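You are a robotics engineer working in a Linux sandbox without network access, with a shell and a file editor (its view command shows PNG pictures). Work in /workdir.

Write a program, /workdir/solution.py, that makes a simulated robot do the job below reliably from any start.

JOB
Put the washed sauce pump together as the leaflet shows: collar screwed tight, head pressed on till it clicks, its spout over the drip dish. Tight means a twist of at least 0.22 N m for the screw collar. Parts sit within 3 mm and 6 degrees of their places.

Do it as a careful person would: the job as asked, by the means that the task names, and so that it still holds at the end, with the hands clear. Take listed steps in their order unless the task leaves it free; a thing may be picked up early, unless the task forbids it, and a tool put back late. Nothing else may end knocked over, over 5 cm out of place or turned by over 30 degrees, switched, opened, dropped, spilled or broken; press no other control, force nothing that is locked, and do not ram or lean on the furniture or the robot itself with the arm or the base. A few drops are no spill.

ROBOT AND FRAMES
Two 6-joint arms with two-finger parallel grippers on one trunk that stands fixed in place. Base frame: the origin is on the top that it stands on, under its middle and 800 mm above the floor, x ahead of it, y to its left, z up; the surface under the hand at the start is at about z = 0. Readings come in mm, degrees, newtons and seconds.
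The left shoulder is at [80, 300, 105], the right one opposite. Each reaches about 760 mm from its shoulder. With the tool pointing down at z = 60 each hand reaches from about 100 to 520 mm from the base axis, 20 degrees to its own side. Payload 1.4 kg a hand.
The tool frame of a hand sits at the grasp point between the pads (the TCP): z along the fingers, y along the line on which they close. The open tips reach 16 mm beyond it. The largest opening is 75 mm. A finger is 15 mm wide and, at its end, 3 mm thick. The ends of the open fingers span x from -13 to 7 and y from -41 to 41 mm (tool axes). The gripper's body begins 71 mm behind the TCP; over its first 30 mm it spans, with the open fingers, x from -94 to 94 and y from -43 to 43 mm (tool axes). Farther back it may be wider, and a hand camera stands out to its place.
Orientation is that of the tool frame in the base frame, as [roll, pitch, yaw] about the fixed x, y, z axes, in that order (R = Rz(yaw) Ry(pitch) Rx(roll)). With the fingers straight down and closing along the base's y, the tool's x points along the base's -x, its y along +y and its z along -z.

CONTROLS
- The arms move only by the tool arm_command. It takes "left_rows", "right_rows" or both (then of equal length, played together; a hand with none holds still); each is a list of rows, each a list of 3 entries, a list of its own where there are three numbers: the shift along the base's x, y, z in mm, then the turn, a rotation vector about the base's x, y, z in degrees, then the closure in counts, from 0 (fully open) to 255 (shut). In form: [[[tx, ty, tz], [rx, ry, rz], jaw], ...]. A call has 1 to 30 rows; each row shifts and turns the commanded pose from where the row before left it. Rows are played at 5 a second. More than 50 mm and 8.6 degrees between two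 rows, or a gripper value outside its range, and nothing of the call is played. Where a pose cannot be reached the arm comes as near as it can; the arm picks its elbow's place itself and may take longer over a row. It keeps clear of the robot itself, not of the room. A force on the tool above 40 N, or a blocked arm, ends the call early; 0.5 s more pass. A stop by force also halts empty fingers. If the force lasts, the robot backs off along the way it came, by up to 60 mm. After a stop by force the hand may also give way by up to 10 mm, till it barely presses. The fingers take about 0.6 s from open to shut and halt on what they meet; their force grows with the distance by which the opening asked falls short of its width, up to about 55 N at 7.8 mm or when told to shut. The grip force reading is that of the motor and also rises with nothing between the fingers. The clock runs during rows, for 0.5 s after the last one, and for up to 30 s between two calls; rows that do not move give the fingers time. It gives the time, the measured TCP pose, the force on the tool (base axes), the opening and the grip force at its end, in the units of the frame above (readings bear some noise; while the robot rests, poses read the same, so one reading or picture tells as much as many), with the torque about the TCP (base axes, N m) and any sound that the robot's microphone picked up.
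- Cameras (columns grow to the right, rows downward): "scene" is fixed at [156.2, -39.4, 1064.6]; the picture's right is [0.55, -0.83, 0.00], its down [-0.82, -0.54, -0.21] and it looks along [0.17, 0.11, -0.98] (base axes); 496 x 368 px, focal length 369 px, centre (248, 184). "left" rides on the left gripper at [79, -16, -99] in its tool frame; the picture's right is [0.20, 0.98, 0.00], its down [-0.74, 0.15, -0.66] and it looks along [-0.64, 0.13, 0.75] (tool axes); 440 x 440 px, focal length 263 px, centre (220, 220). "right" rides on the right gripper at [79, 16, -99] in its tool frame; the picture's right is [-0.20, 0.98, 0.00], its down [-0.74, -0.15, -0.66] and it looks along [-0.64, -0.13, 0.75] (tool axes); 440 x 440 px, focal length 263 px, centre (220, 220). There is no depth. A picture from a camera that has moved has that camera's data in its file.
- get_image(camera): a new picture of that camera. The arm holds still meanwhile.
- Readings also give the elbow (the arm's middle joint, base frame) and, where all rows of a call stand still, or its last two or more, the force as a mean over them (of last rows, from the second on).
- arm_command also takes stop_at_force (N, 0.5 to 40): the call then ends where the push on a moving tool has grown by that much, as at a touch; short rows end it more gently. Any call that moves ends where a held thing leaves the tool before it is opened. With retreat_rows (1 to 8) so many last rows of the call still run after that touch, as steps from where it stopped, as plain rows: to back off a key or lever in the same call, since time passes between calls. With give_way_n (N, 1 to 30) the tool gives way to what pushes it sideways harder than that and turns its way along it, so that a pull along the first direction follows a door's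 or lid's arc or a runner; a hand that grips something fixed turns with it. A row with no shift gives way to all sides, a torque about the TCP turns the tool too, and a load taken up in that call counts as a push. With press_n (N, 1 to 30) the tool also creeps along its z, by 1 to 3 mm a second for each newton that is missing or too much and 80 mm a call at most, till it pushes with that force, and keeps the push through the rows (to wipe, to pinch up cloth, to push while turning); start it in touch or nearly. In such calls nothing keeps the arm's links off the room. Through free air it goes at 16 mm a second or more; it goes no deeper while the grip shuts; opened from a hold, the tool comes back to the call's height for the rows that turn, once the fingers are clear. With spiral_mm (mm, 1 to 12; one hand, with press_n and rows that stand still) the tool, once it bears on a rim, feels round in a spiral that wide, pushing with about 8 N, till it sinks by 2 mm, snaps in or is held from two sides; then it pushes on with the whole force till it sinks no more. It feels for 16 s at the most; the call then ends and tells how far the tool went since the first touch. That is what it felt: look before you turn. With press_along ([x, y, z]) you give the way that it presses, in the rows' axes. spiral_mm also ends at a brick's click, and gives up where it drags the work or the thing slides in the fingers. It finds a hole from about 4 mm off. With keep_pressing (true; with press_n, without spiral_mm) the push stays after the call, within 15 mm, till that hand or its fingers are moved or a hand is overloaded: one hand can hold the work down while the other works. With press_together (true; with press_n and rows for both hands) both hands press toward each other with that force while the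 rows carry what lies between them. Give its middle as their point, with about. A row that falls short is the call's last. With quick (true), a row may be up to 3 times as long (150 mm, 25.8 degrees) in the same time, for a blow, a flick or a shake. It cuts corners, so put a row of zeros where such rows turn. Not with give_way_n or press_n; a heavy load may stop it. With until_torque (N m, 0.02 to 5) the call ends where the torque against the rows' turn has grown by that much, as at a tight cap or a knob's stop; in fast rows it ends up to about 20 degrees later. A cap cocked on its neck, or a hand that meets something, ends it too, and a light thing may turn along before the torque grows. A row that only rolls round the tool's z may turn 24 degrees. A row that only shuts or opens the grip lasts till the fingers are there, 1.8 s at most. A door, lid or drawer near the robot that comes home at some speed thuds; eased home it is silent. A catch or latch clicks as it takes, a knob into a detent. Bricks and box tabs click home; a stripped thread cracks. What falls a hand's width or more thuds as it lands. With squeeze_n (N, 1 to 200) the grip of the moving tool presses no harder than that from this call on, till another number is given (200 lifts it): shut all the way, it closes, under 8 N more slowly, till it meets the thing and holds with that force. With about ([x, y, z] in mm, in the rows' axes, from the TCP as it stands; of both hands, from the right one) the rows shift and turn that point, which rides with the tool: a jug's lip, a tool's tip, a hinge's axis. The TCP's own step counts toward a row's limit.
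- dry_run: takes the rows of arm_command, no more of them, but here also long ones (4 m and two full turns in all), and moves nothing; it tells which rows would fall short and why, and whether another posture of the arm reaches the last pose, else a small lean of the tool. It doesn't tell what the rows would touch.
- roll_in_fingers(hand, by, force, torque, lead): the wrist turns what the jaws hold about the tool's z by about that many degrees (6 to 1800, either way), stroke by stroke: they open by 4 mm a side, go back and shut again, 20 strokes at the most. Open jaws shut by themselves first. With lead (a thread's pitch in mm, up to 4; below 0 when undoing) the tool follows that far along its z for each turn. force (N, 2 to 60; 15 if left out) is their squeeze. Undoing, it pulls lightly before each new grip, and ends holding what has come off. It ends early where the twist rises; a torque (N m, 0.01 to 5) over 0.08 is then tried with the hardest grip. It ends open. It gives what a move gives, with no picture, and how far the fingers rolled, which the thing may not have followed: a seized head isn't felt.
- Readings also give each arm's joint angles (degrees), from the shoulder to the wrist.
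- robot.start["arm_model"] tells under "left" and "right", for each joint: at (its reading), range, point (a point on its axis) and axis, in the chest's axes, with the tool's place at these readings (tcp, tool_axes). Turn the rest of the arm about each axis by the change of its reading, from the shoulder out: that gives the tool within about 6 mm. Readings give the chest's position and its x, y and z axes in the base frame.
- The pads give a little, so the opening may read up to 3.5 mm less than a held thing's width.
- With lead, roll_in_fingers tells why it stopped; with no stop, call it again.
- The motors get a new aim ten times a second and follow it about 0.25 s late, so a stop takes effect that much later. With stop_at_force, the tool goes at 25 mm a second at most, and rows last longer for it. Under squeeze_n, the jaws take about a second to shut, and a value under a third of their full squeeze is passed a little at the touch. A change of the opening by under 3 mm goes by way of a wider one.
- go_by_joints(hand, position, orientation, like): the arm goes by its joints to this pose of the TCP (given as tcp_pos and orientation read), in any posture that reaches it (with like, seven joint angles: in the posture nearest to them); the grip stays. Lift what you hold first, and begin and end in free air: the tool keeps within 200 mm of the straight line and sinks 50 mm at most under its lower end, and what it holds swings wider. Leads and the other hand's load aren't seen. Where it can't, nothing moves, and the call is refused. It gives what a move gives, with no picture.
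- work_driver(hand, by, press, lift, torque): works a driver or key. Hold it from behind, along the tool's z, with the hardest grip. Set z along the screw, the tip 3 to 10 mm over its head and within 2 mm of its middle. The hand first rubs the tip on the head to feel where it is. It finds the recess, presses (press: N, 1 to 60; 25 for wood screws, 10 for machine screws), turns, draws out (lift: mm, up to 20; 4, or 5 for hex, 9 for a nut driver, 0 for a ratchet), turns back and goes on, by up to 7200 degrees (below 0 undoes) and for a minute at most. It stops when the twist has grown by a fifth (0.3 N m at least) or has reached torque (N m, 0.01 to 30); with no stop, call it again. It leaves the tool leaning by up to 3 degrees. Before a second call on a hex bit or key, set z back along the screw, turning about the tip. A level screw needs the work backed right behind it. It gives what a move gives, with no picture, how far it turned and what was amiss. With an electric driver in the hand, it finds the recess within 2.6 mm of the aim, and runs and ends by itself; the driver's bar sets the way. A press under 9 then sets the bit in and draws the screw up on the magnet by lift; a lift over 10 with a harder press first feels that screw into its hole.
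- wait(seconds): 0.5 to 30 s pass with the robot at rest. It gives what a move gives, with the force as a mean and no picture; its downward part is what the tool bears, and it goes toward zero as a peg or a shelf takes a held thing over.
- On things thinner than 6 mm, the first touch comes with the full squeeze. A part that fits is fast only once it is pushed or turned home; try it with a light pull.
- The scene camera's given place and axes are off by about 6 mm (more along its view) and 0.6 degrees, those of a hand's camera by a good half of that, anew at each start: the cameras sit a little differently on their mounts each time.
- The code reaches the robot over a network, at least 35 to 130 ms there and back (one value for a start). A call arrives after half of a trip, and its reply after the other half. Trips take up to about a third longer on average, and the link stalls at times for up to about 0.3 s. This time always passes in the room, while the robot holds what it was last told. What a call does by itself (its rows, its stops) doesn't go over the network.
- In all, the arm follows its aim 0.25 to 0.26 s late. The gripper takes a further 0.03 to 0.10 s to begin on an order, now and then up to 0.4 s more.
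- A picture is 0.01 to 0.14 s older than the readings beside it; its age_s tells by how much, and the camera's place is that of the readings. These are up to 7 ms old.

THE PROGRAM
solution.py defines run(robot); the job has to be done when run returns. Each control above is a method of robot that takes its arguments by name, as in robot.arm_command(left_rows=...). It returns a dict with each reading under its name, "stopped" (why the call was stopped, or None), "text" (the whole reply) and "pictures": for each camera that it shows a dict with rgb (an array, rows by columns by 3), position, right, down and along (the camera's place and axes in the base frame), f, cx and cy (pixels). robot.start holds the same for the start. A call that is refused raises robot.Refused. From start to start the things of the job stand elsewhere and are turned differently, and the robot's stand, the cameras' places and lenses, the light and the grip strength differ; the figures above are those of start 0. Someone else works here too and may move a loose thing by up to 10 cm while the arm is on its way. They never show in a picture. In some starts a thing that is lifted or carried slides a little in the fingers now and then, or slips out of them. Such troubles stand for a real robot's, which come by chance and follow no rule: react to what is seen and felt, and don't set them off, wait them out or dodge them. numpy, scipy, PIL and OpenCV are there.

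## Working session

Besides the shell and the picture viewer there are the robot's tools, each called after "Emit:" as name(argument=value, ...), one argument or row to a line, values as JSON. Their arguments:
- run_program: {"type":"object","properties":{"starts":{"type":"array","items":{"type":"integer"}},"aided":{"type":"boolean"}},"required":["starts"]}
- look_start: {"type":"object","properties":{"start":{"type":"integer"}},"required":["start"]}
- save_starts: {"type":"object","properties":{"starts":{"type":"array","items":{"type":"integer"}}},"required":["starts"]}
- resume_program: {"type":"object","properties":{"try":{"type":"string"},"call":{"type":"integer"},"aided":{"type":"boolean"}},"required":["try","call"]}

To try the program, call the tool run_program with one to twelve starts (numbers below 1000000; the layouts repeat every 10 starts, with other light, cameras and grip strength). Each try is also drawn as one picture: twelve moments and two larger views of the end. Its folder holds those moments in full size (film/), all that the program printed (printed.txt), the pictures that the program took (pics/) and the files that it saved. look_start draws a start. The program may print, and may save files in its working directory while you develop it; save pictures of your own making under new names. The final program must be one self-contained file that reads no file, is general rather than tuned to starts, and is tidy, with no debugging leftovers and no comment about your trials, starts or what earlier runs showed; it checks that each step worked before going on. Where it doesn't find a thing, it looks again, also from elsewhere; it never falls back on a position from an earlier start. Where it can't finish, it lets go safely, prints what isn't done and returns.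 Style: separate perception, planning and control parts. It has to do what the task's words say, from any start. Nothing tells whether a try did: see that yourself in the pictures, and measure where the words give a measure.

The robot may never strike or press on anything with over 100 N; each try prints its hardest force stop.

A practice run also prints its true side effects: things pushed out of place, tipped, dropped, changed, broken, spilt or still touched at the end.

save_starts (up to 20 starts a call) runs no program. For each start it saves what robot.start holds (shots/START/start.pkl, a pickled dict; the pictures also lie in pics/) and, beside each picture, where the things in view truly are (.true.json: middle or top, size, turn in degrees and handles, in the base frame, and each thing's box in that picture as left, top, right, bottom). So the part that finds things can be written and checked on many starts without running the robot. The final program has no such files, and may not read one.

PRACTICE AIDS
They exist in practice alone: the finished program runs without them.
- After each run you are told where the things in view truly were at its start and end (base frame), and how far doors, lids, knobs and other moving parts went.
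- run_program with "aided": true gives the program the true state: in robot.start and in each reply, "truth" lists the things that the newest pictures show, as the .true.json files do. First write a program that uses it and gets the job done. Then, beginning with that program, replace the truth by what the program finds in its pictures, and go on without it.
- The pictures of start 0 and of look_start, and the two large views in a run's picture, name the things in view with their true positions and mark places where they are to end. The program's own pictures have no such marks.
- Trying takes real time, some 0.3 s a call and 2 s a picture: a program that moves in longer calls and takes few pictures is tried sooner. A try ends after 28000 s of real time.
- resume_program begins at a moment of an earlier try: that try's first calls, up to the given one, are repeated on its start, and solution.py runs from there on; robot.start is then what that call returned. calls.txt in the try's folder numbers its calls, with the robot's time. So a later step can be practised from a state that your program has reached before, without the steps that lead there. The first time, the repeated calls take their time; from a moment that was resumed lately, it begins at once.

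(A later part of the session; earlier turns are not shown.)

```bash
cd /workdir/dev; cat src/80_job.py
```

```text
# =====================================================================================
# The job
# =====================================================================================

class GiveUp(Trouble):
    """Trying again would not help."""


class Lost(Trouble):
    """A thing is not where it was thought to be."""

    def __init__(self, name, dropped=False):
        super().__init__(f"the {name} is not where it was")
        self.name, self.dropped = name, dropped


@dataclass
class Hold:
    """A part in a hand, on its way to a seat in the frame of `base` (None: the table), or a little `aside` of that."""
    belief: Belief
    name: str
    hand: str
    grip: Grip
    last_seen: np.ndarray
    base: str = None
    seat: Pose = None
    aside: tuple = (0, 0, 0)
    over_stem: bool = False
    mishaps: int = 0

    def seat_pose(self):
        """The seat's place, with the axes of the base; for a part that goes over the stem, right below its top."""
        seat = self.belief.pose(self.base) @ Pose(self.seat.p)
        if self.over_stem:
            x, y, z = seat.local(self.belief.pose("piston")(STEM_TOP * UP))
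            seat = seat @ Pose((x, y, z - HEAD_DEPTH if self.name == "head" else 0))
        return seat @ Pose(self.aside)

    def tool_at(self, height):
        """The tool pose that has the part so far above its seat."""
        return self.seat_pose() @ Pose(height * UP, self.seat.R) @ self.belief.value[self.name].inv()

    def offset(self):
        return self.seat_pose().inv() @ self.belief.pose(self.name) @ Pose(R=self.seat.R.T)

    def gripped(self):
        return self.belief.gaps[self.hand] > self.grip.width / 2

    def slide(self, size):
        """How the part may have slid between the pads."""
        return size ** 2 * spread((3, 0.3, 3), (1, 6, 1)), self.grip.point


def nudge(name, shift, rise, tilt, turn):
    """How a thing may have been upset: by mm across and up, by degrees of tilt and turn."""
    return {name: (spread((shift, shift, rise), (tilt, tilt, turn)), SHAPES[name].middle)}


STAND_NUDGE = nudge("stand", 4, 0.7, 0.7, 3)
HEAD_SWIVEL = {"head": (spread(1.5, (1.5, 1.5, 20)), 10 * UP)}
SUNK_PARTS = ("ball", "spring")
PECKS = np.vstack([np.zeros((3, 3)), 2.2 * spin(2, rad([0, 180, 90, 270]))[:, :, 0],
                   3.6 * spin(2, rad([45, 225, 135, 315]))[:, :, 0]])
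COLLAR_TWIST, COLLAR_TWIST_READ = 0.44, 0.33


class Job:
    def __init__(self, robot):
        self.robot, self.hold, self.grasps_tried, self.found_unmoved = robot, None, [], None
        scene = robot.start["pictures"]["scene"]
        axes = Rotation.from_matrix(np.c_[scene["right"], scene["down"], scene["along"]]).as_matrix()
        self.belief = Belief({hand: read_joints(robot.start, hand) for hand in HANDS}, Pose(scene["position"], axes))
        self.arms = Arms(robot, self.belief)

    # ---------------------------------------------------------------------- looking

    def look(self, camera, upsets=None):
        return self.belief.look(self.arms.shoot(camera).picture(), upsets)

    def free_hands(self):
        return [hand for hand in HANDS if self.hold is None or hand != self.hold.hand]

    def tour(self, views, floor):
        """Takes a picture from each (hand, readings) that can be got to, one arm after the other."""
        shots = []
        for hand in HANDS:
            postures = [q for viewer, q in views if viewer == hand]
            while postures:
                postures.sort(key=lambda q: -norm((q - self.belief.joints[hand]) * JOINT_EFFORT))
                goal = postures.pop()
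                with suppress(NoWay, Stopped):
                    self.arms.park(other_hand(hand), floor)
                    self.arms.travel(hand, goal, FULL_OPENING, floor)
                    shots.append(self.arms.shoot(hand))
        return shots

    def begin(self):
        """Measures the hand cameras against the fingers and gets the arms out of the scene camera's view."""
        for hand in HANDS:
            picture = self.robot.start["pictures"][hand]
            self.belief.see_fingers(Picture(hand, picture, picture["rgb"]))
        for hand in HANDS:
            self.arms.rise(hand)

    def survey(self):
        """Finds the board, the arms' errors, the stand and the parts."""
        belief, shots = self.belief, [self.arms.shoot("scene")]
        if not find_board(belief, shots[0]):
            raise Trouble("the drying board does not show")
        rim = belief.pose("board")(BOARD_PLATE.outline(UP)[0][::3])
        overviews = {hand: plan_survey(belief, [hand], rim, 3, SURVEY_Z, (260, 420), 0) for hand in HANDS}
        for view in overviews["left"]:
            for shot in self.tour([view], SURVEY_Z):
                belief.see_board_roughly(shot.board_picture())
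                shots.append(shot)
        closer = plan_survey(belief, HANDS, work_area(belief, 20, front=-140), 12, SURVEY_Z, (170, 320), 0)
        survey = Survey(belief, shots + self.tour(overviews["right"] + closer, SURVEY_Z))
        survey.calibrate()
        for name in survey.find(SOUGHT, work_area(belief, TILE, front=-140)):
            self.search(name)

    def search(self, name, dropped=False):
        """Looks for a thing on the table: near where it last was, if that is known, and then everywhere.

        Till it is found, the arms keep clear of its last place.
        """
        belief, floor = self.belief, SURVEY_Z
        last = belief.pose(name).p if name in belief.value else None
        if name == "stand":
            floor = max([floor] + [belief.pose(thing)(SHAPES[thing].cloud)[:, 2].max() for thing in belief.things()])
        for seed, (around, count) in enumerate(((last, 6), (None, 12), (None, 16)), 1):
            views = plan_survey(belief, self.free_hands(), work_area(belief, 20, around), count, floor,
                                (170, floor + 170), seed)
            survey = Survey(belief, self.tour(views, floor) + [self.arms.shoot("scene")])
            if not survey.find([name], work_area(belief, TILE, around), dropped):
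                self.found_unmoved = name if last is not None and norm(belief.pose(name).p - last) < 8 else None
                return
        raise GiveUp(f"the {name} cannot be found")

    def inspect(self, name, upset, steepness):
        """Whether a thing shows about where it is thought to be, from any of several sides."""
        belief = self.belief
        target = belief.pose(name)(SHAPES[name].middle)
        for turn, hand in zip(rad([180, 270, 90, 0]), 4 * self.free_hands()[::-1]):
            side = unit(spin(2, turn)[:, 0] + steepness * UP)
            with suppress(NoWay, Stopped):
                self.arms.park(other_hand(hand))
                view = plan_view(belief, hand, name, target, lambda away: 4 * away @ side)
                self.arms.travel(hand, view, FULL_OPENING)
                if self.look(hand, {**STAND_NUDGE, **upset})[name]:
                    return True
        return False

    def watch(self, hold, *cameras):
        """Measures the held part anew, with all else in view. Tells whether the stand may still be where it was."""
        if not hold.gripped():
            raise Trouble(f"the {hold.name} has slipped out")
        self.belief.loosen(hold.name, spread((0.3, 0.1, 0.3), (0.2, 0.5, 0.2)), hold.grip.point)
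        if hold.over_stem:
            self.belief.loosen("piston", spread((0.3, 0.3, 0.1), (1.2, 1.2, 0)), 20 * UP)
        hold.last_seen, verdicts = self.belief.pose(hold.name).p, []
        for camera in cameras:
            picture = self.arms.shoot(camera).picture()
            seen = self.belief.look(picture, {**STAND_NUDGE, hold.name: hold.slide(1)})
            if seen[hold.name] is False and camera == hold.hand:
                self.belief.follow(picture, hold.name, hold.slide(3))
                self.belief.see(picture, hold.name)
            if hold.over_stem and not seen["piston"]:
                self.belief.see_stem(picture)
            verdicts += [seen[name] for name in ("stand", "lid") if self.belief.root(name) == "stand"]
        return any(verdicts) or False not in verdicts

    # ---------------------------------------------------------------------- picking

    def take(self, name, grasp):
        """Closes a hand on a part, after looking at it twice on the way."""
        belief, arms, hand, grip = self.belief, self.arms, grasp.hand, grasp.grip
        if self.hold is None:
            arms.park(other_hand(hand))
        stand_off = STAND_OFF + sunk(belief.pose(name)(grip.point))
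        arms.travel(hand, belief.readings_for(hand, backed(belief.pose(name) @ grasp.tool, stand_off)), grip.opening)
        belief.loosen(name, spread((0.7, 0.7, 0.3), 0.3), SHAPES[name].middle)
        self.confirm(name, hand)
        arms.steer(hand, backed(belief.pose(name) @ grasp.tool, 22))
        self.confirm(name, hand)
        tool = belief.pose(name) @ grasp.tool
        arms.creep(hand, tool.moved(-UP), 5)
        for limit in (9, 7, 6):
            miss = tool.p - belief.pose(hand).p
            if miss @ tool.axis > limit:
                arms.relax(hand)
                raise Lost(name)
            if norm(miss) < 1.6 or limit == 6:
                break
            arms.correct(hand, tool)
        arms.jaws(hand, grip.width + 6, grip.width, grip.width - 6, 0, 0)
        if not grip.width - 6 < belief.gaps[hand] < grip.width + 3:
            raise Lost(name)
        self.hold = Hold(belief, name, hand, grip, belief.pose(name).p)
        belief.clasp(name, hand, grip.point, grip.squares)

    def confirm(self, name, hand):
        """Measures a loose part from the hand that is about to take it. Raises Lost if it has gone."""
        belief, picture = self.belief, self.arms.shoot(hand).picture()
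        if not belief.look(picture, nudge(name, 4, 0.5, 0.5, 4))[name] and name != self.found_unmoved and \
                shows(View(picture, belief, name), name, belief.pose(name)) is False:
            raise Lost(name)
        if name == "collar" and self.hold is None and wrong_way_up(belief, picture):
            belief.put(name, belief.pose(name) @ Pose(COLLAR_TOP * UP, spin(0, np.pi)), spread(1, 1))
            raise Trouble("the collar lies the other way up")

    def lift(self, hold, least):
        """Raises the part, and out of its seat if it is in there."""
        part, pose, axis = PARTS[hold.name], self.belief.pose(hold.name), UP
        seat = self.belief.pose(part.base) @ Pose(part.seat)
        least += sunk(pose(hold.grip.point))
        if norm(seat.local(pose.p)[:2]) < 15:
            lowest = seat.local(pose(SHAPES[hold.name].cloud))[:, 2].min()
            least, axis = max(least, part.entry + CLEAR - lowest), seat.axis
        self.arms.creep(hold.hand, self.arms.told(hold.hand).moved(least * axis), 8)

    def pass_over(self, hold):
        """Gives an overturned part to the other hand, which takes it the right way up."""
        belief, arms = self.belief, self.arms
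        held = Grasp(hand=hold.hand, grip=hold.grip, tool=belief.value[hold.name].inv())
        place, grasp = plan_meeting(belief, hold.name, held)
        arms.park(grasp.hand)
        arms.travel(hold.hand, belief.readings_for(hold.hand, place @ held.tool))
        self.watch(hold, hold.hand)
        try:
            self.take(hold.name, grasp)
        finally:
            arms.let_go(other_hand(self.hold.hand))
            arms.park(other_hand(self.hold.hand))
        self.watch(self.hold, grasp.hand)

    # ---------------------------------------------------------------------- placing

    def bring(self, hold, base, seat, entry, drop, symmetry):
        """Carries the part to above its seat, turned the way that suits the arm best."""
        belief, hand = self.belief, hold.hand
        seats = seat @ Pose(np.zeros((symmetry, 3)), spin(2, HEADINGS[::ROUND // symmetry]))
        tools = belief.pose(base) @ seats @ belief.value[hold.name].inv()
        merits = place_merits(Room(belief, hand, [hold.name], parked=True), hold.grip, tools,
                              belief.pose(base).axis, entry, drop) - 30 * tools.R[:, 2, 1] ** 2
        if not np.isfinite(merits.max()):
            raise NoWay(f"the {hold.name} cannot be put in place as it is held")
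        hold.base, hold.seat, hold.aside = base, seats[merits.argmax()], (0, 0, 0)
        hold.over_stem = bool(base) and PARTS[hold.name].over_stem
        self.arms.park(other_hand(hand))
        self.arms.travel(hand, belief.readings_for(hand, hold.tool_at(entry + CLEAR)))

    def post_observer(self, hold, entry, drop):
        """Sets the other hand's camera to look at the seat from the side. Gives the cameras that can see it."""
        belief, hand, other = self.belief, hold.hand, other_hand(hold.hand)
        target = hold.seat_pose()(max(entry, drop) * UP + (0, 0, 5))
        own = unit((belief.pose(hand + " camera").p - target)[:2])
        tools = [hold.tool_at(entry + CLEAR), hold.tool_at(drop), backed(hold.tool_at(drop), BACK_OFF)]
        busy = [arm_balls(hand, inverse(hand, tool)[0], FULL_OPENING) for tool in tools]
        steepness = 0.25 if hold.name == "head" else 0.45

        def prefer(away):
            return -2.5 * np.abs(unit(away[:, :2]) @ own) - 3 * np.abs(away[:, 2] - steepness)

        with suppress(NoWay):
            self.arms.travel(other, plan_view(belief, other, hold.name, target, prefer, busy), FULL_OPENING)
            return hand, other
        return hand, "scene"

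    def align(self, hold, height, cameras):
        """Holds the part right above its seat."""
        self.arms.steer(hold.hand, hold.tool_at(height))
        self.watch(hold, *cameras)
        for share in (1 / 2, 1 / 3, 1 / 3, 1 / 3):
            self.arms.steer(hold.hand, hold.tool_at(height), share)
            if share < 0.5 and hold.offset().p[2] > height + 4.5:
                raise Trouble(f"the {hold.name} is held up above its place")
            if share < 0.5 and norm(hold.offset().p[:2]) < 1.2:
                return

    def sink(self, hold, height, enough, step=2.5):
        """Lowers the part toward `height`; tells whether it got down to `enough`."""
        self.arms.creep(hold.hand, hold.tool_at(height), step)
        for _ in range(2):
            if hold.offset().p[2] > enough:
                self.arms.correct(hold.hand, hold.tool_at(max(height, hold.offset().p[2] - 2.5)))
        return hold.offset().p[2] <= enough

    def enter(self, hold, entry, drop, cameras):
        """Gets the part past the rim that it meets at `entry`: where the pictures put the opening, else beside that."""
        for hold.aside in PECKS:
            self.align(hold, entry + HOVER, cameras)
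            if self.sink(hold, max(entry - 8, drop - 2), entry - 4):
                return
            self.belief.loosen("stand", spread(0.4, 0.2))
            self.arms.creep(hold.hand, hold.tool_at(entry + HOVER), 5)
            if not self.watch(hold, *cameras):
                raise Lost("stand")
        raise Trouble(f"the {hold.name} does not go in")

    def release(self, hold):
        self.belief.attach(hold.name, hold.base)
        self.hold = None
        self.arms.let_go(hold.hand)

    def insert(self, hold):
        belief, name, part = self.belief, hold.name, PARTS[hold.name]
        self.bring(hold, part.base, Pose(part.seat), part.entry, part.drop, part.symmetry)
        belief.loosen("stand", spread(0.3, 0.15))
        cameras = self.post_observer(hold, part.entry, part.drop)
        if not self.watch(hold, *cameras):
            raise Lost("stand")
        if part.drop > part.entry:
            self.align(hold, part.drop + HOVER, cameras)
        else:
            self.enter(hold, part.entry, part.drop, cameras)
        if name == "head":
            self.press_head(hold, cameras)
            self.straighten(hold, cameras)
        else:
            hold.over_stem, hold.aside = False, (0, 0, 0)
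            self.sink(hold, part.drop or -5, part.drop + 2.5, 4 if part.drop else 3)
            self.watch(hold, *cameras)
        self.release(hold)
        self.expect_seated(hold)
        if name not in SUNK_PARTS:
            seen = [self.look(camera, {**STAND_NUDGE, **nudge(name, 2, 7, 3, 3)})[name] for camera in cameras]
            if False in seen and not any(seen):
                raise Lost(name)

    def expect_seated(self, hold):
        """Updates the belief for a part that has left the fingers at or above its seat."""
        belief, name = self.belief, hold.name
        belief.loosen("stand", spread(0.5, 0.3))
        if name == "collar":
            belief.put("piston", Pose(PARTS["piston"].seat), spread((0.5, 0.5, 1.5), (1.2, 1.2, 0)), "barrel")
        if hold.offset().p[2] > 8:
            belief.put(name, hold.seat, spread((0.5, 0.5, 3), (1, 1, 1)), hold.base)
        tilt = 3 if name == "piston" else 1
        belief.loosen(name, spread((0.7, 0.7, 1.5), (tilt, tilt, 1)), (0, 0, 6))
        if name in SUNK_PARTS:
            belief.drop(name)

    def seated(self, name):
        """Whether a part is in its place, as last seen. The ball and the spring are there when they have sunk in."""
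        if name not in self.belief.value:
            return True
        shift, tilt, turn = seat_error(self.belief, name)
        if name == "head":
            return self.hold is None and norm(shift[:2]) < 8 and ("snap" in self.arms.sounds or shift[2] < 2)
        lowest = -11 if name == "collar" else -3.5
        return self.hold is None and norm(shift[:2]) < 3.5 and lowest < shift[2] < 3.5 and \
            max(tilt, abs(turn)) < rad(9 if name == "piston" else 4.5)

    def set_down(self, hold, spot):
        self.bring(hold, None, spot, 6, 0, ROUND if PARTS[hold.name].symmetry == ROUND else 1)
        self.align(hold, HOVER + 3, [hold.hand])
        self.sink(hold, -2, 1)
        self.release(hold)
        self.belief.loosen(hold.name, spread((1.5, 1.5, 1), (2, 2, 3)), SHAPES[hold.name].middle)
        self.look(hold.hand)

    def fit(self, name):
        """Gets one part onto its seat, by way of a stopover if need be."""
        for _ in range(4):
            if self.seated(name):
                if name in self.belief.value:
                    self.belief.attach(name, PARTS[name].base)
                self.grasps_tried = []
                return
            spot = None
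            if self.hold is None:
                grasp, spot = plan_transfer(self.belief, name, self.grasps_tried)
                self.grasps_tried.append(grasp)
                self.take(name, grasp)
                self.lift(self.hold, LIFT)
                self.watch(self.hold, grasp.hand)
            if self.hold.grip not in PARTS[name].grips:
                self.pass_over(self.hold)
            if spot is None:
                self.insert(self.hold)
            else:
                self.set_down(self.hold, spot)
                self.grasps_tried.pop()
        raise Trouble(f"the {name} does not sit right")

    # ---------------------------------------------------------------------- collar and head

    def screw_collar(self):
        """Turns the collar down stroke by stroke till it withstands the twist."""
        belief, arms, grip = self.belief, self.arms, PARTS["collar"].grips[0]
        self.fit("collar")
        hand, lean, first, last = plan_strokes(belief, grip)

        def tool(heading, sunk=0.0):
            axis = belief.pose("lid") @ Pose((0, 0, belief.value["collar"].p[2] - sunk))
            R = tool_axes(heading, lean)
            return axis @ Pose(grip.height * UP - R @ (grip.pad_x, 0, grip.bite), R)

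        def arc(a, b, sunk=0.0):
            return np.array([belief.readings_for(hand, tool(a + t * (b - a), sunk))
                             for t in eased(abs(b - a) / rad(7.5))])

        def heading():
            local = belief.pose("lid").R.T @ belief.pose(hand).R[:, 1]
            return last + wrap(np.arctan2(-local[0], local[1]) - last)

        arms.park(other_hand(hand))
        arms.travel(hand, belief.readings_for(hand, backed(tool(first), BACK_OFF)), FULL_OPENING)
        self.look(hand, STAND_NUDGE)
        arms.steer(hand, tool(first))
        for _ in range(int(rad(2000) / (first - last))):
            arms.jaws(hand, grip.width + 6, 0, 0)
            if abs(belief.gaps[hand] - grip.width + 2) > 4:
                raise Lost("collar")
            arms.play(hand, belief.readings_for(hand, tool(first, 6))[None])
            resists = arms.turn(hand, arc(first, last, 6), 0.3)
            belief.loosen("stand", spread(0.5, (0.2, 0.2, 1)))
            belief.loosen("collar", spread((0.3, 0.3, 1), (0.5, 0.5, 0)))
            self.look(hand, nudge("stand", 6, 0.5, 0.5, 15))
            if resists and belief.value["collar"].p[2] > COLLAR_TIGHT_Z + 4:
                arms.turn(hand, arc(heading(), first, 3), 0.5)
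            elif resists and self.tighten(hand, heading):
                arms.let_go(hand)
                return
            arms.jaws(hand, grip.width, FULL_OPENING, FULL_OPENING)
            arms.settle(hand, arc(heading(), first))
        raise Trouble("the collar does not screw down")

    def tighten(self, hand, heading):
        """Twists the collar harder than it must be. Tells whether it withstands that, as measured."""
        axis, middle, tight = self.belief.pose("lid").axis, self.belief.pose("collar")(12 * UP), False
        for _ in range(8):
            before = heading()
            self.arms.bear(hand, middle, -2 * axis, -COLLAR_TWIST * axis)
            tight = before - heading() < rad(1) and -self.arms.exerted(hand, middle)[1] @ axis > COLLAR_TWIST_READ
            if tight:
                break
        self.arms.relax(hand)
        return tight

    def press_head(self, hold, cameras):
        """Presses harder and harder along the stem till the head clicks."""
        arms, axis = self.arms, hold.seat_pose().axis
        arms.sounds = ""
        with suppress(Stopped):
            for force in (5, 10, 14, 17, 20, 23, 26):
                if "snap" not in arms.sounds:
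                    arms.bear(hold.hand, self.belief.pose("head")(15 * UP), -force * axis)
        arms.relax(hold.hand)
        self.watch(hold, *cameras)
        if "snap" not in arms.sounds and hold.offset().p[2] > HEAD_CATCH / 3:
            raise Trouble("the head does not click")

    def straighten(self, hold, cameras):
        """Swings the head that has clicked on till the piston stands upright and the spout is over the dish."""
        hold.base, hold.seat = PARTS["head"].base, Pose(PARTS["head"].seat)
        hold.over_stem, hold.aside = False, (0, 0, 0)
        for _ in range(3):
            beside, turn = head_error(self.belief)
            if beside < 1.5 and abs(turn) < rad(1.5):
                return
            self.arms.creep(hold.hand, plan_straightening(self.belief) @ self.belief.pose(hold.hand))
            self.watch(hold, *cameras)

    def aim_spout(self):
        """Looks at the head with the hands clear, and sets it right if it leans or is turned from the dish."""
        belief = self.belief
        self.fit("head")
        for most_beside in (2.5, 3, 4.5, 6):
            belief.loosen("head", spread(0.5, (0.5, 0.5, 2)), 10 * UP)
            if not self.inspect("head", HEAD_SWIVEL, 1.5):
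                raise Lost("head")
            beside, turn = head_error(belief)
            if beside < most_beside and abs(turn) < rad(3):
                return
            self.take("head", plan_transfer(belief, "head", self.grasps_tried)[0])
            hold = self.hold
            self.straighten(hold, [hold.hand])
            self.release(hold)
            self.expect_seated(hold)
            self.look(hold.hand, HEAD_SWIVEL)
        raise Trouble("the spout does not stay over the dish")

    # ---------------------------------------------------------------------- the whole

    def recover(self, trouble):
        """Gets back to a state from which the step can be tried anew."""
        belief, hold = self.belief, self.hold
        if hold is not None and not hold.gripped():
            trouble = self.note_slip(hold)
        elif hold is not None and hold.name == "head" and "snap" in self.arms.sounds and hold.base:
            self.release(hold)
        elif hold is not None:
            hold.mishaps += 1
            with suppress(NoWay):
                self.lift(hold, 10)
            if isinstance(trouble, NoWay) or hold.mishaps > 1:
                self.set_down(hold, plan_rest(belief, hold.name, hold.hand, hold.grip))
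        elif "board" in belief.value:
            with suppress(NoWay):
                self.arms.let_go(self.arms.last_moved)
        if isinstance(trouble, Lost) and trouble.name in belief.value and belief.root(trouble.name) not in HANDS:
            upset = nudge(trouble.name, 6, 6, 6, 10)
            if belief.root(trouble.name) != "stand" or not self.inspect(trouble.name, upset, 0.7):
                self.search(trouble.name, trouble.dropped)

    def note_slip(self, hold):
        """A part has left the fingers: it is on its seat if it fell right above that, else somewhere below."""
        belief, self.hold = self.belief, None
        if hold.base is not None and norm(hold.offset().p[:2]) < 6:
            belief.attach(hold.name, hold.base)
            self.expect_seated(hold)
        else:
            x, y, _ = below = (hold.last_seen + belief.pose(hold.name).p) / 2
            belief.put(hold.name, standing(x, y, resting_height(belief.pose("board"), below, 1)), spread(1, 1))
        self.arms.jaws(hold.hand, hold.grip.width)
        with suppress(NoWay):
            self.arms.let_go(hold.hand)
        return Lost(hold.name, dropped=True)

    def persist(self, step, *arguments):
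        """Does a step, and recovers and tries anew after each mishap."""
        trouble = None
        for _ in range(7):
            try:
                if trouble is not None:
                    self.recover(trouble)
                return step(*arguments)
            except GiveUp:
                raise
            except Trouble as mishap:
                trouble = mishap
        raise trouble

    def finish(self):
        """Puts down whatever is still held and gets the hands clear."""
        hold = self.hold
        with suppress(Trouble):
            if hold is not None and hold.gripped():
                self.lift(hold, 10)
                self.set_down(hold, plan_rest(self.belief, hold.name, hold.hand, hold.grip))
        for hand in (self.arms.last_moved, other_hand(self.arms.last_moved)):
            with suppress(Trouble):
                if self.arms.opening[hand] == 0:
                    self.arms.let_go(hand)
            with suppress(Trouble):
                self.arms.park(hand)

    def run(self):
        steps = [("find the parts", self.survey)]
        for name in PARTS:
            steps.append((f"fit the {name}", self.fit, name))
            if name == "collar":
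                steps.append(("screw the collar tight", self.screw_collar))
        steps.append(("turn the spout over the dish", self.aim_spout))
        try:
            self.begin()
            while steps:
                self.persist(*steps[0][1:])
                steps.pop(0)
        except Trouble as trouble:
            print(f"Stopped: {trouble}. Not done: {', '.join(step[0] for step in steps)}.")
        if "board" in self.belief.value:
            self.finish()


def run(robot):
    Job(robot).run()
```

```bash
cd /workdir/dev; cat src/40_belief.py; cat build.sh x_push.py x_push.json wrap.py
```

```text
# =====================================================================================
# Perception: one Kalman filter for the arms' errors, the cameras and the things
# =====================================================================================

OFFSET, SAG, WANDER, BASE, TIP = (slice(6 * i, 6 * i + 6) for i in range(5))
WANDER_SIZE = rad([0.15, 0.12, 0.12, 0.15, 0.15, 0.15])
ARM_USUAL = np.r_[np.zeros(6), rad([0, 0.05, 0.08, 0.22, 0.75, 0]), np.zeros(9), rad([0, -0.7, 0]), 0, 0, -1, 0, 0, 0]
ARM_DOUBT = np.r_[rad([1.3, 1.1, 1.2, 2.5, 2.0, 3.0]), rad([0.01, 0.05, 0.1, 0.25, 0.4, 0.3]), WANDER_SIZE,
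                  [2.0] * 3, rad([0.25, 0.35, 0.2]), [0.7] * 3, rad([0.2] * 3)]


class Belief:
    """A tree of frames with their joint uncertainty. A hand's frame is its true tool pose."""

    def __init__(self, joints, scene_camera):
        self.joints, self.gaps = dict(joints), dict.fromkeys(HANDS, FULL_OPENING)
        self.value, self.slot, self.parent, self.P = {}, {}, {}, np.zeros((0, 0))
        for hand in HANDS:
            self.put(hand, ARM_USUAL.copy(), np.diag(ARM_DOUBT ** 2))
            self.put(hand + " camera", MOUNT[hand], spread(2.7, 0.3), hand)
        self.put("scene camera", scene_camera, spread((6, 6, 10), 0.65))

    def put(self, name, value, covariance, parent=None):
        """Sets a frame anew, relative to its parent."""
        if name not in self.slot:
            self.slot[name] = slice(len(self.P), len(self.P) + len(covariance))
            self.P = np.pad(self.P, (0, len(covariance)))
        slot = self.slot[name]
        self.P[slot], self.P[:, slot] = 0, 0
        self.P[slot, slot] = covariance
        self.value[name], self.parent[name] = value, parent

    def drop(self, name):
        self.value.pop(name, None)

    def things(self):
        return [name for name in SHAPES if name in self.value and self.root(name) in self.value]

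    def root(self, name):
        """The hand that carries a frame, else the thing that it rests on in the end."""
        return name if self.parent[name] is None else self.root(self.parent[name])

    def tool(self, hand, q):
        """The true tool pose at these readings, and how it depends on the arm's errors."""
        errors = self.value[hand]
        load = gravity_torques(*chain(hand, q))
        points, axes, tool = chain(hand, q + errors[OFFSET] + errors[SAG] * load + errors[WANDER])
        by_joint = np.vstack([np.cross(axes, tool.p - points).T, axes.T])
        J = np.hstack([by_joint, by_joint * load, by_joint, carry_twist(tool.p - ARM_BASE[hand]),
                       np.kron(np.eye(2), tool.R)])
        return tool.nudged(J[:, BASE] @ errors[BASE] + J[:, TIP] @ errors[TIP]), J

    def frame(self, name):
        """A frame's pose, and its twist for a change of the state."""
        if name is None:
            return Pose(), np.zeros((6, len(self.P)))
        above, J = self.frame(self.parent[name])
        if name in HANDS:
            pose, J[:, self.slot[name]] = self.tool(name, self.joints[name])
            return pose, J
        pose = above @ self.value[name]
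        J = carry_twist(pose.p - above.p) @ J
        J[:, self.slot[name]] += np.kron(np.eye(2), above.R)
        return pose, J

    def pose(self, name):
        return self.frame(name)[0]

    def relative(self, name, other):
        """Both poses, and the twist of the first against the second for a change of the state."""
        (pose, J), (base, J_base) = self.frame(name), self.frame(other)
        return pose, base, J - carry_twist(pose.p - base.p) @ J_base

    def doubt(self, name, other, point=(0, 0, 0)):
        """The covariance of a point of one frame against another frame."""
        pose, _, J = self.relative(name, other)
        J = carry_twist(pose.R @ point) @ J
        return J @ self.P @ J.T

    def readings_for(self, hand, tool):
        """The joint readings at which the tool truly has this pose."""
        q = inverse(hand, tool)[0]
        for _ in range(4):
            q = inverse(hand, forward(hand, q).nudged(tool.twist_from(self.tool(hand, q)[0])))[0]
        return q

    def learn(self, J, information, pull):
        PJ = self.P @ J.T
        gain = PJ @ np.linalg.inv(np.eye(len(J)) + information @ J @ PJ)
        change = gain @ pull
        self.P -= gain @ information @ PJ.T
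        self.P = (self.P + self.P.T) / 2
        for name, value in self.value.items():
            step = change[self.slot[name]]
            self.value[name] = value.nudged(step) if isinstance(value, Pose) else value + step

    def measure(self, J, errors, deviations):
        weights = 1 / np.asarray(deviations, float) ** 2
        self.learn(np.atleast_2d(J), np.diag(weights), weights * errors)

    def loosen(self, name, covariance, point=(0, 0, 0)):
        """Allows for a thing having moved about one of its points."""
        A = carry_twist(-self.value[name].R @ point)
        self.P[self.slot[name], self.slot[name]] += A @ covariance @ A.T

    def attach(self, name, parent):
        """From now on the frame moves with that parent."""
        pose, above, J = self.relative(name, parent)
        F = np.eye(len(self.P))
        F[self.slot[name]] = np.kron(np.eye(2), above.R.T) @ J
        self.P = F @ self.P @ F.T
        self.value[name], self.parent[name] = above.inv() @ pose, parent

    def clasp(self, name, hand, point, squared):
        """The pads have centred a point of the thing between them, and laid the `squared` axes of it parallel."""
        self.attach(name, hand)
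        self.loosen(name, spread((0.6, 3, 0.4), (3, 1, 3) if squared else 1), point)
        held, J = self.value[name], np.zeros((6, len(self.P)))
        J[:, self.slot[name]] = carry_twist(held.R @ point)
        self.measure(J[1], -held(point)[1], [0.35])
        for axis in squared:
            direction = self.value[name].R[:, axis]
            self.measure(np.cross(direction, (0, 1, 0)) @ J[3:], -direction[1], [rad(0.7)])

    def wander_slots(self, hand):
        return np.arange(len(self.P))[self.slot[hand]][WANDER]

    def arm_moved(self, hand, q):
        """New readings: the part of the joints' error that wanders fades with the way gone."""
        way = np.abs(q - self.joints[hand])
        kept = np.exp(-way.max() / rad(60) - np.minimum(way / rad(6), 0.25))
        slots = self.wander_slots(hand)
        self.value[hand][WANDER] *= kept
        self.P[slots] *= kept[:, None]
        self.P[:, slots] *= kept
        self.P[slots, slots] += (1 - kept ** 2) * WANDER_SIZE ** 2
        self.joints[hand] = q

    def read(self, joints, gaps):
        for hand in HANDS:
            self.arm_moved(hand, joints[hand])
        self.gaps = dict(gaps)

    def blockers(self, camera, but=None):
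        """All that can hide something from a camera, each with a margin for its doubt."""
        found = [(SHAPES[name], self.pose(name), -0.4) for name in self.things() if name != but]
        found.append((RISER, Pose(self.pose("board").p), -4.0))
        for hand in HANDS:
            margin = 1.0 if hand == camera else 3.0 if self.parent.get(but) == hand else 5.0
            found.append((gripper_shape(round(self.gaps[hand])), self.pose(hand), margin))
            if hand != camera:
                found += [(LINK_SHAPE, pose, 0.0) for pose in link_poses(hand, self.joints[hand])]
        return found

    def see_fingers(self, picture):
        hand = picture.camera
        tool, camera, J = self.relative(hand, hand + " camera")
        held = [(SHAPES[name], self.pose(name), 1.5) for name in self.things() if self.root(name) == hand]
        outline = Outline(picture, camera, finger_outline(self.gaps[hand]), tool, held)
        if len(outline) > 20:
            match = fit_outlines([outline], J @ self.P @ J.T)
            if match.support > 0.6:
                self.learn(J, match.information / 2, match.pull / 2)

    def see_board_roughly(self, picture):
        """Updates loosely from a picture of the board's blue alone. Gives the number of edge points that fit."""
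        pose, camera, J = self.relative("board", picture.camera + " camera")
        outline = Outline(picture, camera, BOARD_PLATE, pose, self.blockers(picture.camera, "board"))
        if len(outline) < 40:
            return 0
        match = fit_outlines([outline], J @ self.P @ J.T, 1.5)
        if match.support < 0.3 or match.pinned < 6:
            return 0
        self.learn(J, match.information / 20, match.pull / 20)
        return match.support * match.count

    def matches(self, picture, names, *doubts):
        """How the things, moved as one with the first, fit the picture under each of the state's covariances.

        Gives nothing if too little of them is in view.
        """
        pose, camera, J = self.relative(names[0], picture.camera + " camera")
        shown = [name for name in names if picture.inside(camera.local(self.pose(name)(SHAPES[name].middle)), -150)]
        outlines = [Outline(picture, camera, SHAPES[name], self.pose(name), self.blockers(picture.camera, name), pose.p)
                    for name in shown]
        if sum(map(len, outlines)) < 12:
            return []
        choices = [[outline for outline in outlines if len(outline)]]
        if names[0] in CLOSE_UPS and norm(pose.p - camera.p) < 200:
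            blockers = self.blockers(picture.camera, names[0])
            choices = [[Outline(picture, camera, shape, pose, blockers)] for shape in CLOSE_UPS[names[0]]]
        return [max((fit_outlines(outlines, J @ P @ J.T) for outlines in choices), key=lambda match: match.support)
                for P in doubts]

    def follow(self, picture, name, upset):
        """Takes it that a thing has been upset, with all that rests on it, if the picture clearly speaks for that.

        Where the stand seems to have moved, the camera's arm may as well be further off than thought.
        """
        upset_belief = copy.deepcopy(self)
        upset_belief.loosen(name, *upset)
        if name == "stand" and picture.camera in HANDS:
            slots = self.wander_slots(picture.camera)
            upset_belief.P[slots, slots] += (2.5 * WANDER_SIZE) ** 2
        names = [name] + [thing for thing in self.things() if thing != name and self.root(thing) == name]
        with suppress(ValueError):
            match, rival = self.matches(picture, names, self.P, upset_belief.P)
            if rival.surpasses(max(match.support + 0.1, 0.6)) and rival.pinned > 2.5:
                self.P = upset_belief.P
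                self.learn(self.relative(name, picture.camera + " camera")[2], rival.information / 4, rival.pull / 4)

    def see(self, picture, name):
        """Updates from how a thing lies in the picture, near where it is thought to be.

        Gives the match, False if the thing is not there, and None if too little of it is in view to tell.
        """
        for match in self.matches(picture, [name], self.P):
            if not match.surpasses(0.5):
                return False
            if match.pinned > 2.5:
                self.learn(self.relative(name, picture.camera + " camera")[2], match.information, match.pull)
                return match
        return None

    def see_stem(self, picture):
        """Updates from the two sides of the seated piston's stem, faint as they are."""
        for match in self.matches(picture, ["piston"], self.P):
            if match.surpasses(0.38):
                self.learn(self.relative("piston", picture.camera + " camera")[2], match.information, match.pull)

    def look(self, picture, upsets=None):
        """Updates from a picture, the big things first. `upsets` tells how some of them may have been moved."""
        for name, upset in (upsets or {}).items():
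            self.follow(picture, name, upset)
        return {name: self.see(picture, name) for name in sorted(self.things(), key=lambda name: -SHAPES[name].extent)}


LINK_SHAPE = Shape().drum(48, -30, 280)


def link_poses(hand, q):
    """Frames along the upper arm and the forearm."""
    points = chain(hand, q)[0]
    return [Pose(a, swing(UP, unit(b - a))) for a, b in ((points[1], points[2]), (points[2], points[4]))]
cd /workdir/dev
if [ "$1" = final ]; then cat src/[0-9]*.py > ../solution.py
else (cat src/[0-9]*.py util.py; echo "AIDED_INIT=${1:-0}"; cat wrap.py $2) > ../solution.py; fi

import json as _json
_cfg = _json.load(open('/workdir/dev/x_push.json'))
def _truth(job, tag):
    for c in ('scene', 'left', 'right'): job.robot.get_image(camera=c)
    T = job.robot.truth; st = T['sauce pump stand']; a = rad(st['yaw']); R = spin(2, a)
    f = lambda n: fmt((np.array(T[n]['centre']) - T['pump lid']['centre']) @ R, 1) + ' t%d' % T[n]['tilt']
    msg = ' '.join([tag, 'stand t%d' % st['tilt'], 'piston', f('piston'), 'head', f('pump head'), 'turn %d' % np.degrees(wrap(rad(T['pump head']['yaw']) - a)), 'belief', fmt(job.belief.pose('lid').local(job.belief.pose('head').p) @ job.belief.value['lid'].R.T)])
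    say('XX', msg); print(msg)
def _run(job):
    load_state(job, '/workdir/runs/%s/state_head.pkl' % _cfg['run']); B, A = job.belief, job.arms
    B.read({h: read_joints(job.robot.start, h) for h in HANDS}, {h: job.robot.start[h + '_finger_gap'] for h in HANDS})
    try:
        job.persist(job.fit, 'head'); _truth(job, 'fitted'); job.persist(job.aim_spout); _truth(job, 'aimed')
    except Trouble as t: print('Stopped', t)
    job.finish()
Job.run = _run
_init = Job.__init__
def _i(job, r):
    r.start['pictures'].setdefault('scene', dict(right=(1, 0, 0), down=(0, 1, 0), along=(0, 0, 1), position=(0, 0, 0))); _init(job, r)
Job.__init__ = _i
_bear = Arms.bear
def _b(A, hand, point, force, *a):
    _bear(A, hand, point, np.array(force) + A.belief.pose('stand').R @ _cfg['push'], *a)
Arms.bear = _b
_st = Job.straighten
def _s(job, hold, cams):
    _truth(job, 'held')
    if _cfg['skip'] and not hasattr(Dev, 'skipped'): Dev.skipped = 1; hold.over_stem = False; return
    _st(job, hold, cams); _truth(job, 'straight')
Job.straighten = _s
{"run":"022_start63","push":[1.5,-2.5,0],"skip":0}


# ---- development wrapper ----
import os, pickle, time, traceback
class Tape:
    def __init__(s, robot):
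        s.r, s.start, s.Refused, s.n, s.truth = robot, robot.start, robot.Refused, 0, {}
        s.f = open('tape.pkl', 'wb'); os.makedirs('raw', exist_ok=True); s.t = 0; s.keep('start', {}, robot.start)
    def keep(s, name, k, o):
        for x in o.get('truth', []): s.truth[x['name']] = x
        s.t = o.get('t', s.t); lean = dict(o, pictures={})
        for c, p in o['pictures'].items():
            cv2.imwrite('raw/%03d_%s.png' % (s.n, c), p['rgb'][..., ::-1]); lean['pictures'][c] = {a: b for a, b in p.items() if a != 'rgb'}
        pickle.dump((name, k, lean), s.f); s.f.flush()
    def __getattr__(s, name):
        def call(**k):
            s.n += 1; o = getattr(s.r, name)(**k); s.keep(name, k, o); return o
        return call
class Dev:
    quiet = False; depth = 0; out = None; job = None; hook = lambda: 0
def say(*a):
    print('%3d %4.0f ' % (Dev.job.robot.n, Dev.job.robot.t) + ' ' * Dev.depth + ' '.join(str(x) for x in a), file=Dev.out, flush=True)
def fmt(v, d=1): return '(' + ' '.join('%.*f' % (d, x) for x in np.ravel(v)) + ')'
def pfmt(p): return fmt(p.p) + fmt(np.degrees(log(swing(UP, p.axis)))[:2]) + '%.0f' % np.degrees(p.yaw)
def brief(x):
    if isinstance(x, Hold): return x.name + ('' if x.seat is None or Dev.job.belief.parent[x.name] not in HANDS else '@' + pfmt(x.offset()))
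    if isinstance(x, Grasp): return '%s m%.1f w%.0f b%.0f lean%.0f' % (x.hand, x.merit, x.grip.width, x.grip.bite, np.degrees(np.arctan2(x.tool.R[2, 0], -x.tool.R[2, 2])))
    if isinstance(x, Pose): return pfmt(x)
    if isinstance(x, Find): return '%.2f %s %s' % (x.rating, x.pose and pfmt(x.pose), 'leaning' * x.leaning)
    if isinstance(x, (float, np.floating)): return '%.2f' % x
    if isinstance(x, (str, int, bool, np.bool_, type(None))): return str(x)
    if isinstance(x, tuple): return '[' + ','.join(brief(y) for y in x) + ']'
    return '.'
def trace(owner, name):
    f = getattr(owner, name) if owner else globals()[name]
    def g(*a, **k):
        say(name, *[brief(x) for x in a[1:]]); Dev.depth += 1; t = time.process_time()
        try: r = f(*a, **k)
        except Exception as e: say('!!', type(e).__name__, e); raise
        finally: Dev.depth -= 1
        if r is not None and brief(r) != '.' or any(isinstance(x, Hold) for x in a): say('->', name, brief(r), *[brief(x) for x in a if isinstance(x, Hold)], '' if owner else '%.1fs' % (time.process_time() - t))
        return r
    setattr(owner, name, g) if owner else globals().__setitem__(name, g)
def instrument():
    for n, f in list(vars(Job).items()):
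        if callable(f) and n not in ('__init__', 'look', 'watch', 'run', 'confirm', 'free_hands', 'seated', 'persist', 'expect_seated'): trace(Job, n)
    Dev.hook()
    for n in ('plan_transfer', 'plan_strokes', 'locate', 'plan_view', 'plan_rest', 'plan_meeting'): trace(None, n)
    shows0, find0 = shows, Survey.find
    def shows1(*a):
        r = shows0(*a); say('shows', a[1], r); return r
    def find(S, *a, **k):
        Dev.quiet = True
        try: return find0(S, *a, **k)
        finally: Dev.quiet = False; truth_state()
    globals()['shows'], Survey.find = shows1, find
    cal0 = Survey.calibrate
    def cal(S): Dev.quiet = True; cal0(S)
    Survey.calibrate = cal
    look0, play0 = Belief.look, Arms.play
    def look(B, pic, upsets=None):
        if B is not Dev.job.belief or Dev.quiet: return look0(B, pic, upsets)
        before = {n: B.value[n] for n in B.things()}; seen = look0(B, pic, upsets); n = Dev.job.robot.n
        mv = {k: B.value[k].twist_from(v) for k, v in before.items()}
        say('look', pic.camera[0], ' '.join(k[:4] + (':%.2f/%d' % (m.support, m.count) if m else ':NO') + ('~' + fmt(np.r_[mv[k][:3], np.degrees(norm(mv[k][3:]))]) if m and (norm(mv[k][:3]) > 1 or norm(mv[k][3:]) > .02) else '') for k, m in seen.items() if m is not None))
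        if hasattr(pic, 'rgb'):
            cv2.imwrite('ov/%03d_%s.jpg' % (n, pic.camera), overlay(pic, B, seen), [1, 82])
            pickle.dump({k: v for k, v in vars(B).items() if k != 'P'} | {'value': {k: (v.p, v.R) if isinstance(v, Pose) else v for k, v in B.value.items()}, 'seen': {k: m and (m.support, m.count) for k, m in seen.items()}}, open('ov/%03d_%s.pkl' % (n, pic.camera), 'wb'))
        return seen
    def play(A, hand, postures, openings=None, **k):
        try: play0(A, hand, postures, openings, **k)
        finally:
            r = A.reply; e = forward(hand, A.belief.joints[hand]).twist_from(forward(hand, postures[-1])); snd = r.get('sound') or r.get('sounds') or r.get('heard') or ''
            say('.', hand[0], len(postures), 'at', fmt(A.belief.pose(hand).p), 'lag', fmt(e[:3]), fmt(np.degrees(e[3:])), 'F', fmt(r[hand + '_wrist_force']), 'T', fmt(r[hand + '_wrist_torque'], 2), 'gap', r[hand + '_finger_gap'], r[hand + '_finger_force'], k or '', r['stopped'] or '', snd, *[w for w in ('click', 'thud', 'crack') if w in r['text']])
    bear0, follow0 = Arms.bear, Belief.follow
    def bear(A, hand, point, *a):
        bear0(A, hand, point, *a); say('bear', *[fmt(x, 2) for x in a], '=>', *[fmt(x, 2) for x in A.exerted(hand, point)])
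    def follow(B, pic, name, upset):
        v = B.value[name]; follow0(B, pic, name, upset)
        if B.value[name] is not v: t = B.value[name].twist_from(v); say('UPSET', name, fmt(t[:3]), fmt(np.degrees(t[3:])))
    Belief.look, Arms.play, Arms.bear, Belief.follow = look, play, bear, follow
def truth_state():
    B = Dev.job.belief
    for x in Dev.job.robot.truth.values():
        n = TN.get(x['name'])
        if n and n in B.things() and 'size' in x:
            c = B.pose(n)((0, -33.5 if n == 'head' else 0, x['size'][2] / 2))
            say('  truth', n, x['centre'], x['yaw'], x['tilt'], 'belief off', fmt(c - x['centre']), 'rel', pfmt(B.value[n]))
        elif n: say('  truth', n, x['centre'], x.get('yaw'), x.get('tilt'))
def save_state(job, name):
    B, A = job.belief, job.arms
    pickle.dump(dict(n=job.robot.n, aim=A.aim, opening=A.opening, last=A.last_moved, belief=vars(B) | {'value': {k: (v.p, v.R) if isinstance(v, Pose) else v for k, v in B.value.items()}}), open('state_%s.pkl' % name, 'wb'))
def load_state(job, path):
    d = pickle.load(open(path, 'rb')); B, A = job.belief, job.arms; vars(B).update(d['belief'])
    B.value = {k: Pose(*v) if isinstance(v, tuple) else v for k, v in B.value.items()}; A.aim, A.opening, A.last_moved = d['aim'], d['opening'], d['last']
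def dev_run(robot):
    os.makedirs('ov', exist_ok=True); Dev.out = open('trace.txt', 'w'); tape = Tape(robot)
    instrument(); init0, fit0 = Job.__init__, Job.fit
    def init(job, r): Dev.job = job; init0(job, r)
    def fit(job, name):
        if job.hold is None and not os.path.exists('state_%s.pkl' % name): save_state(job, name)
        fit0(job, name); truth_state()
    Job.__init__, Job.fit = init, fit
    try: real_run(tape)
    except Exception: say(traceback.format_exc()); print(traceback.format_exc()[-300:])
    truth_state(); say('END cpu', time.process_time(), 'MB', __import__('resource').getrusage(0).ru_maxrss // 1024)
real_run, run = run, dev_run
```

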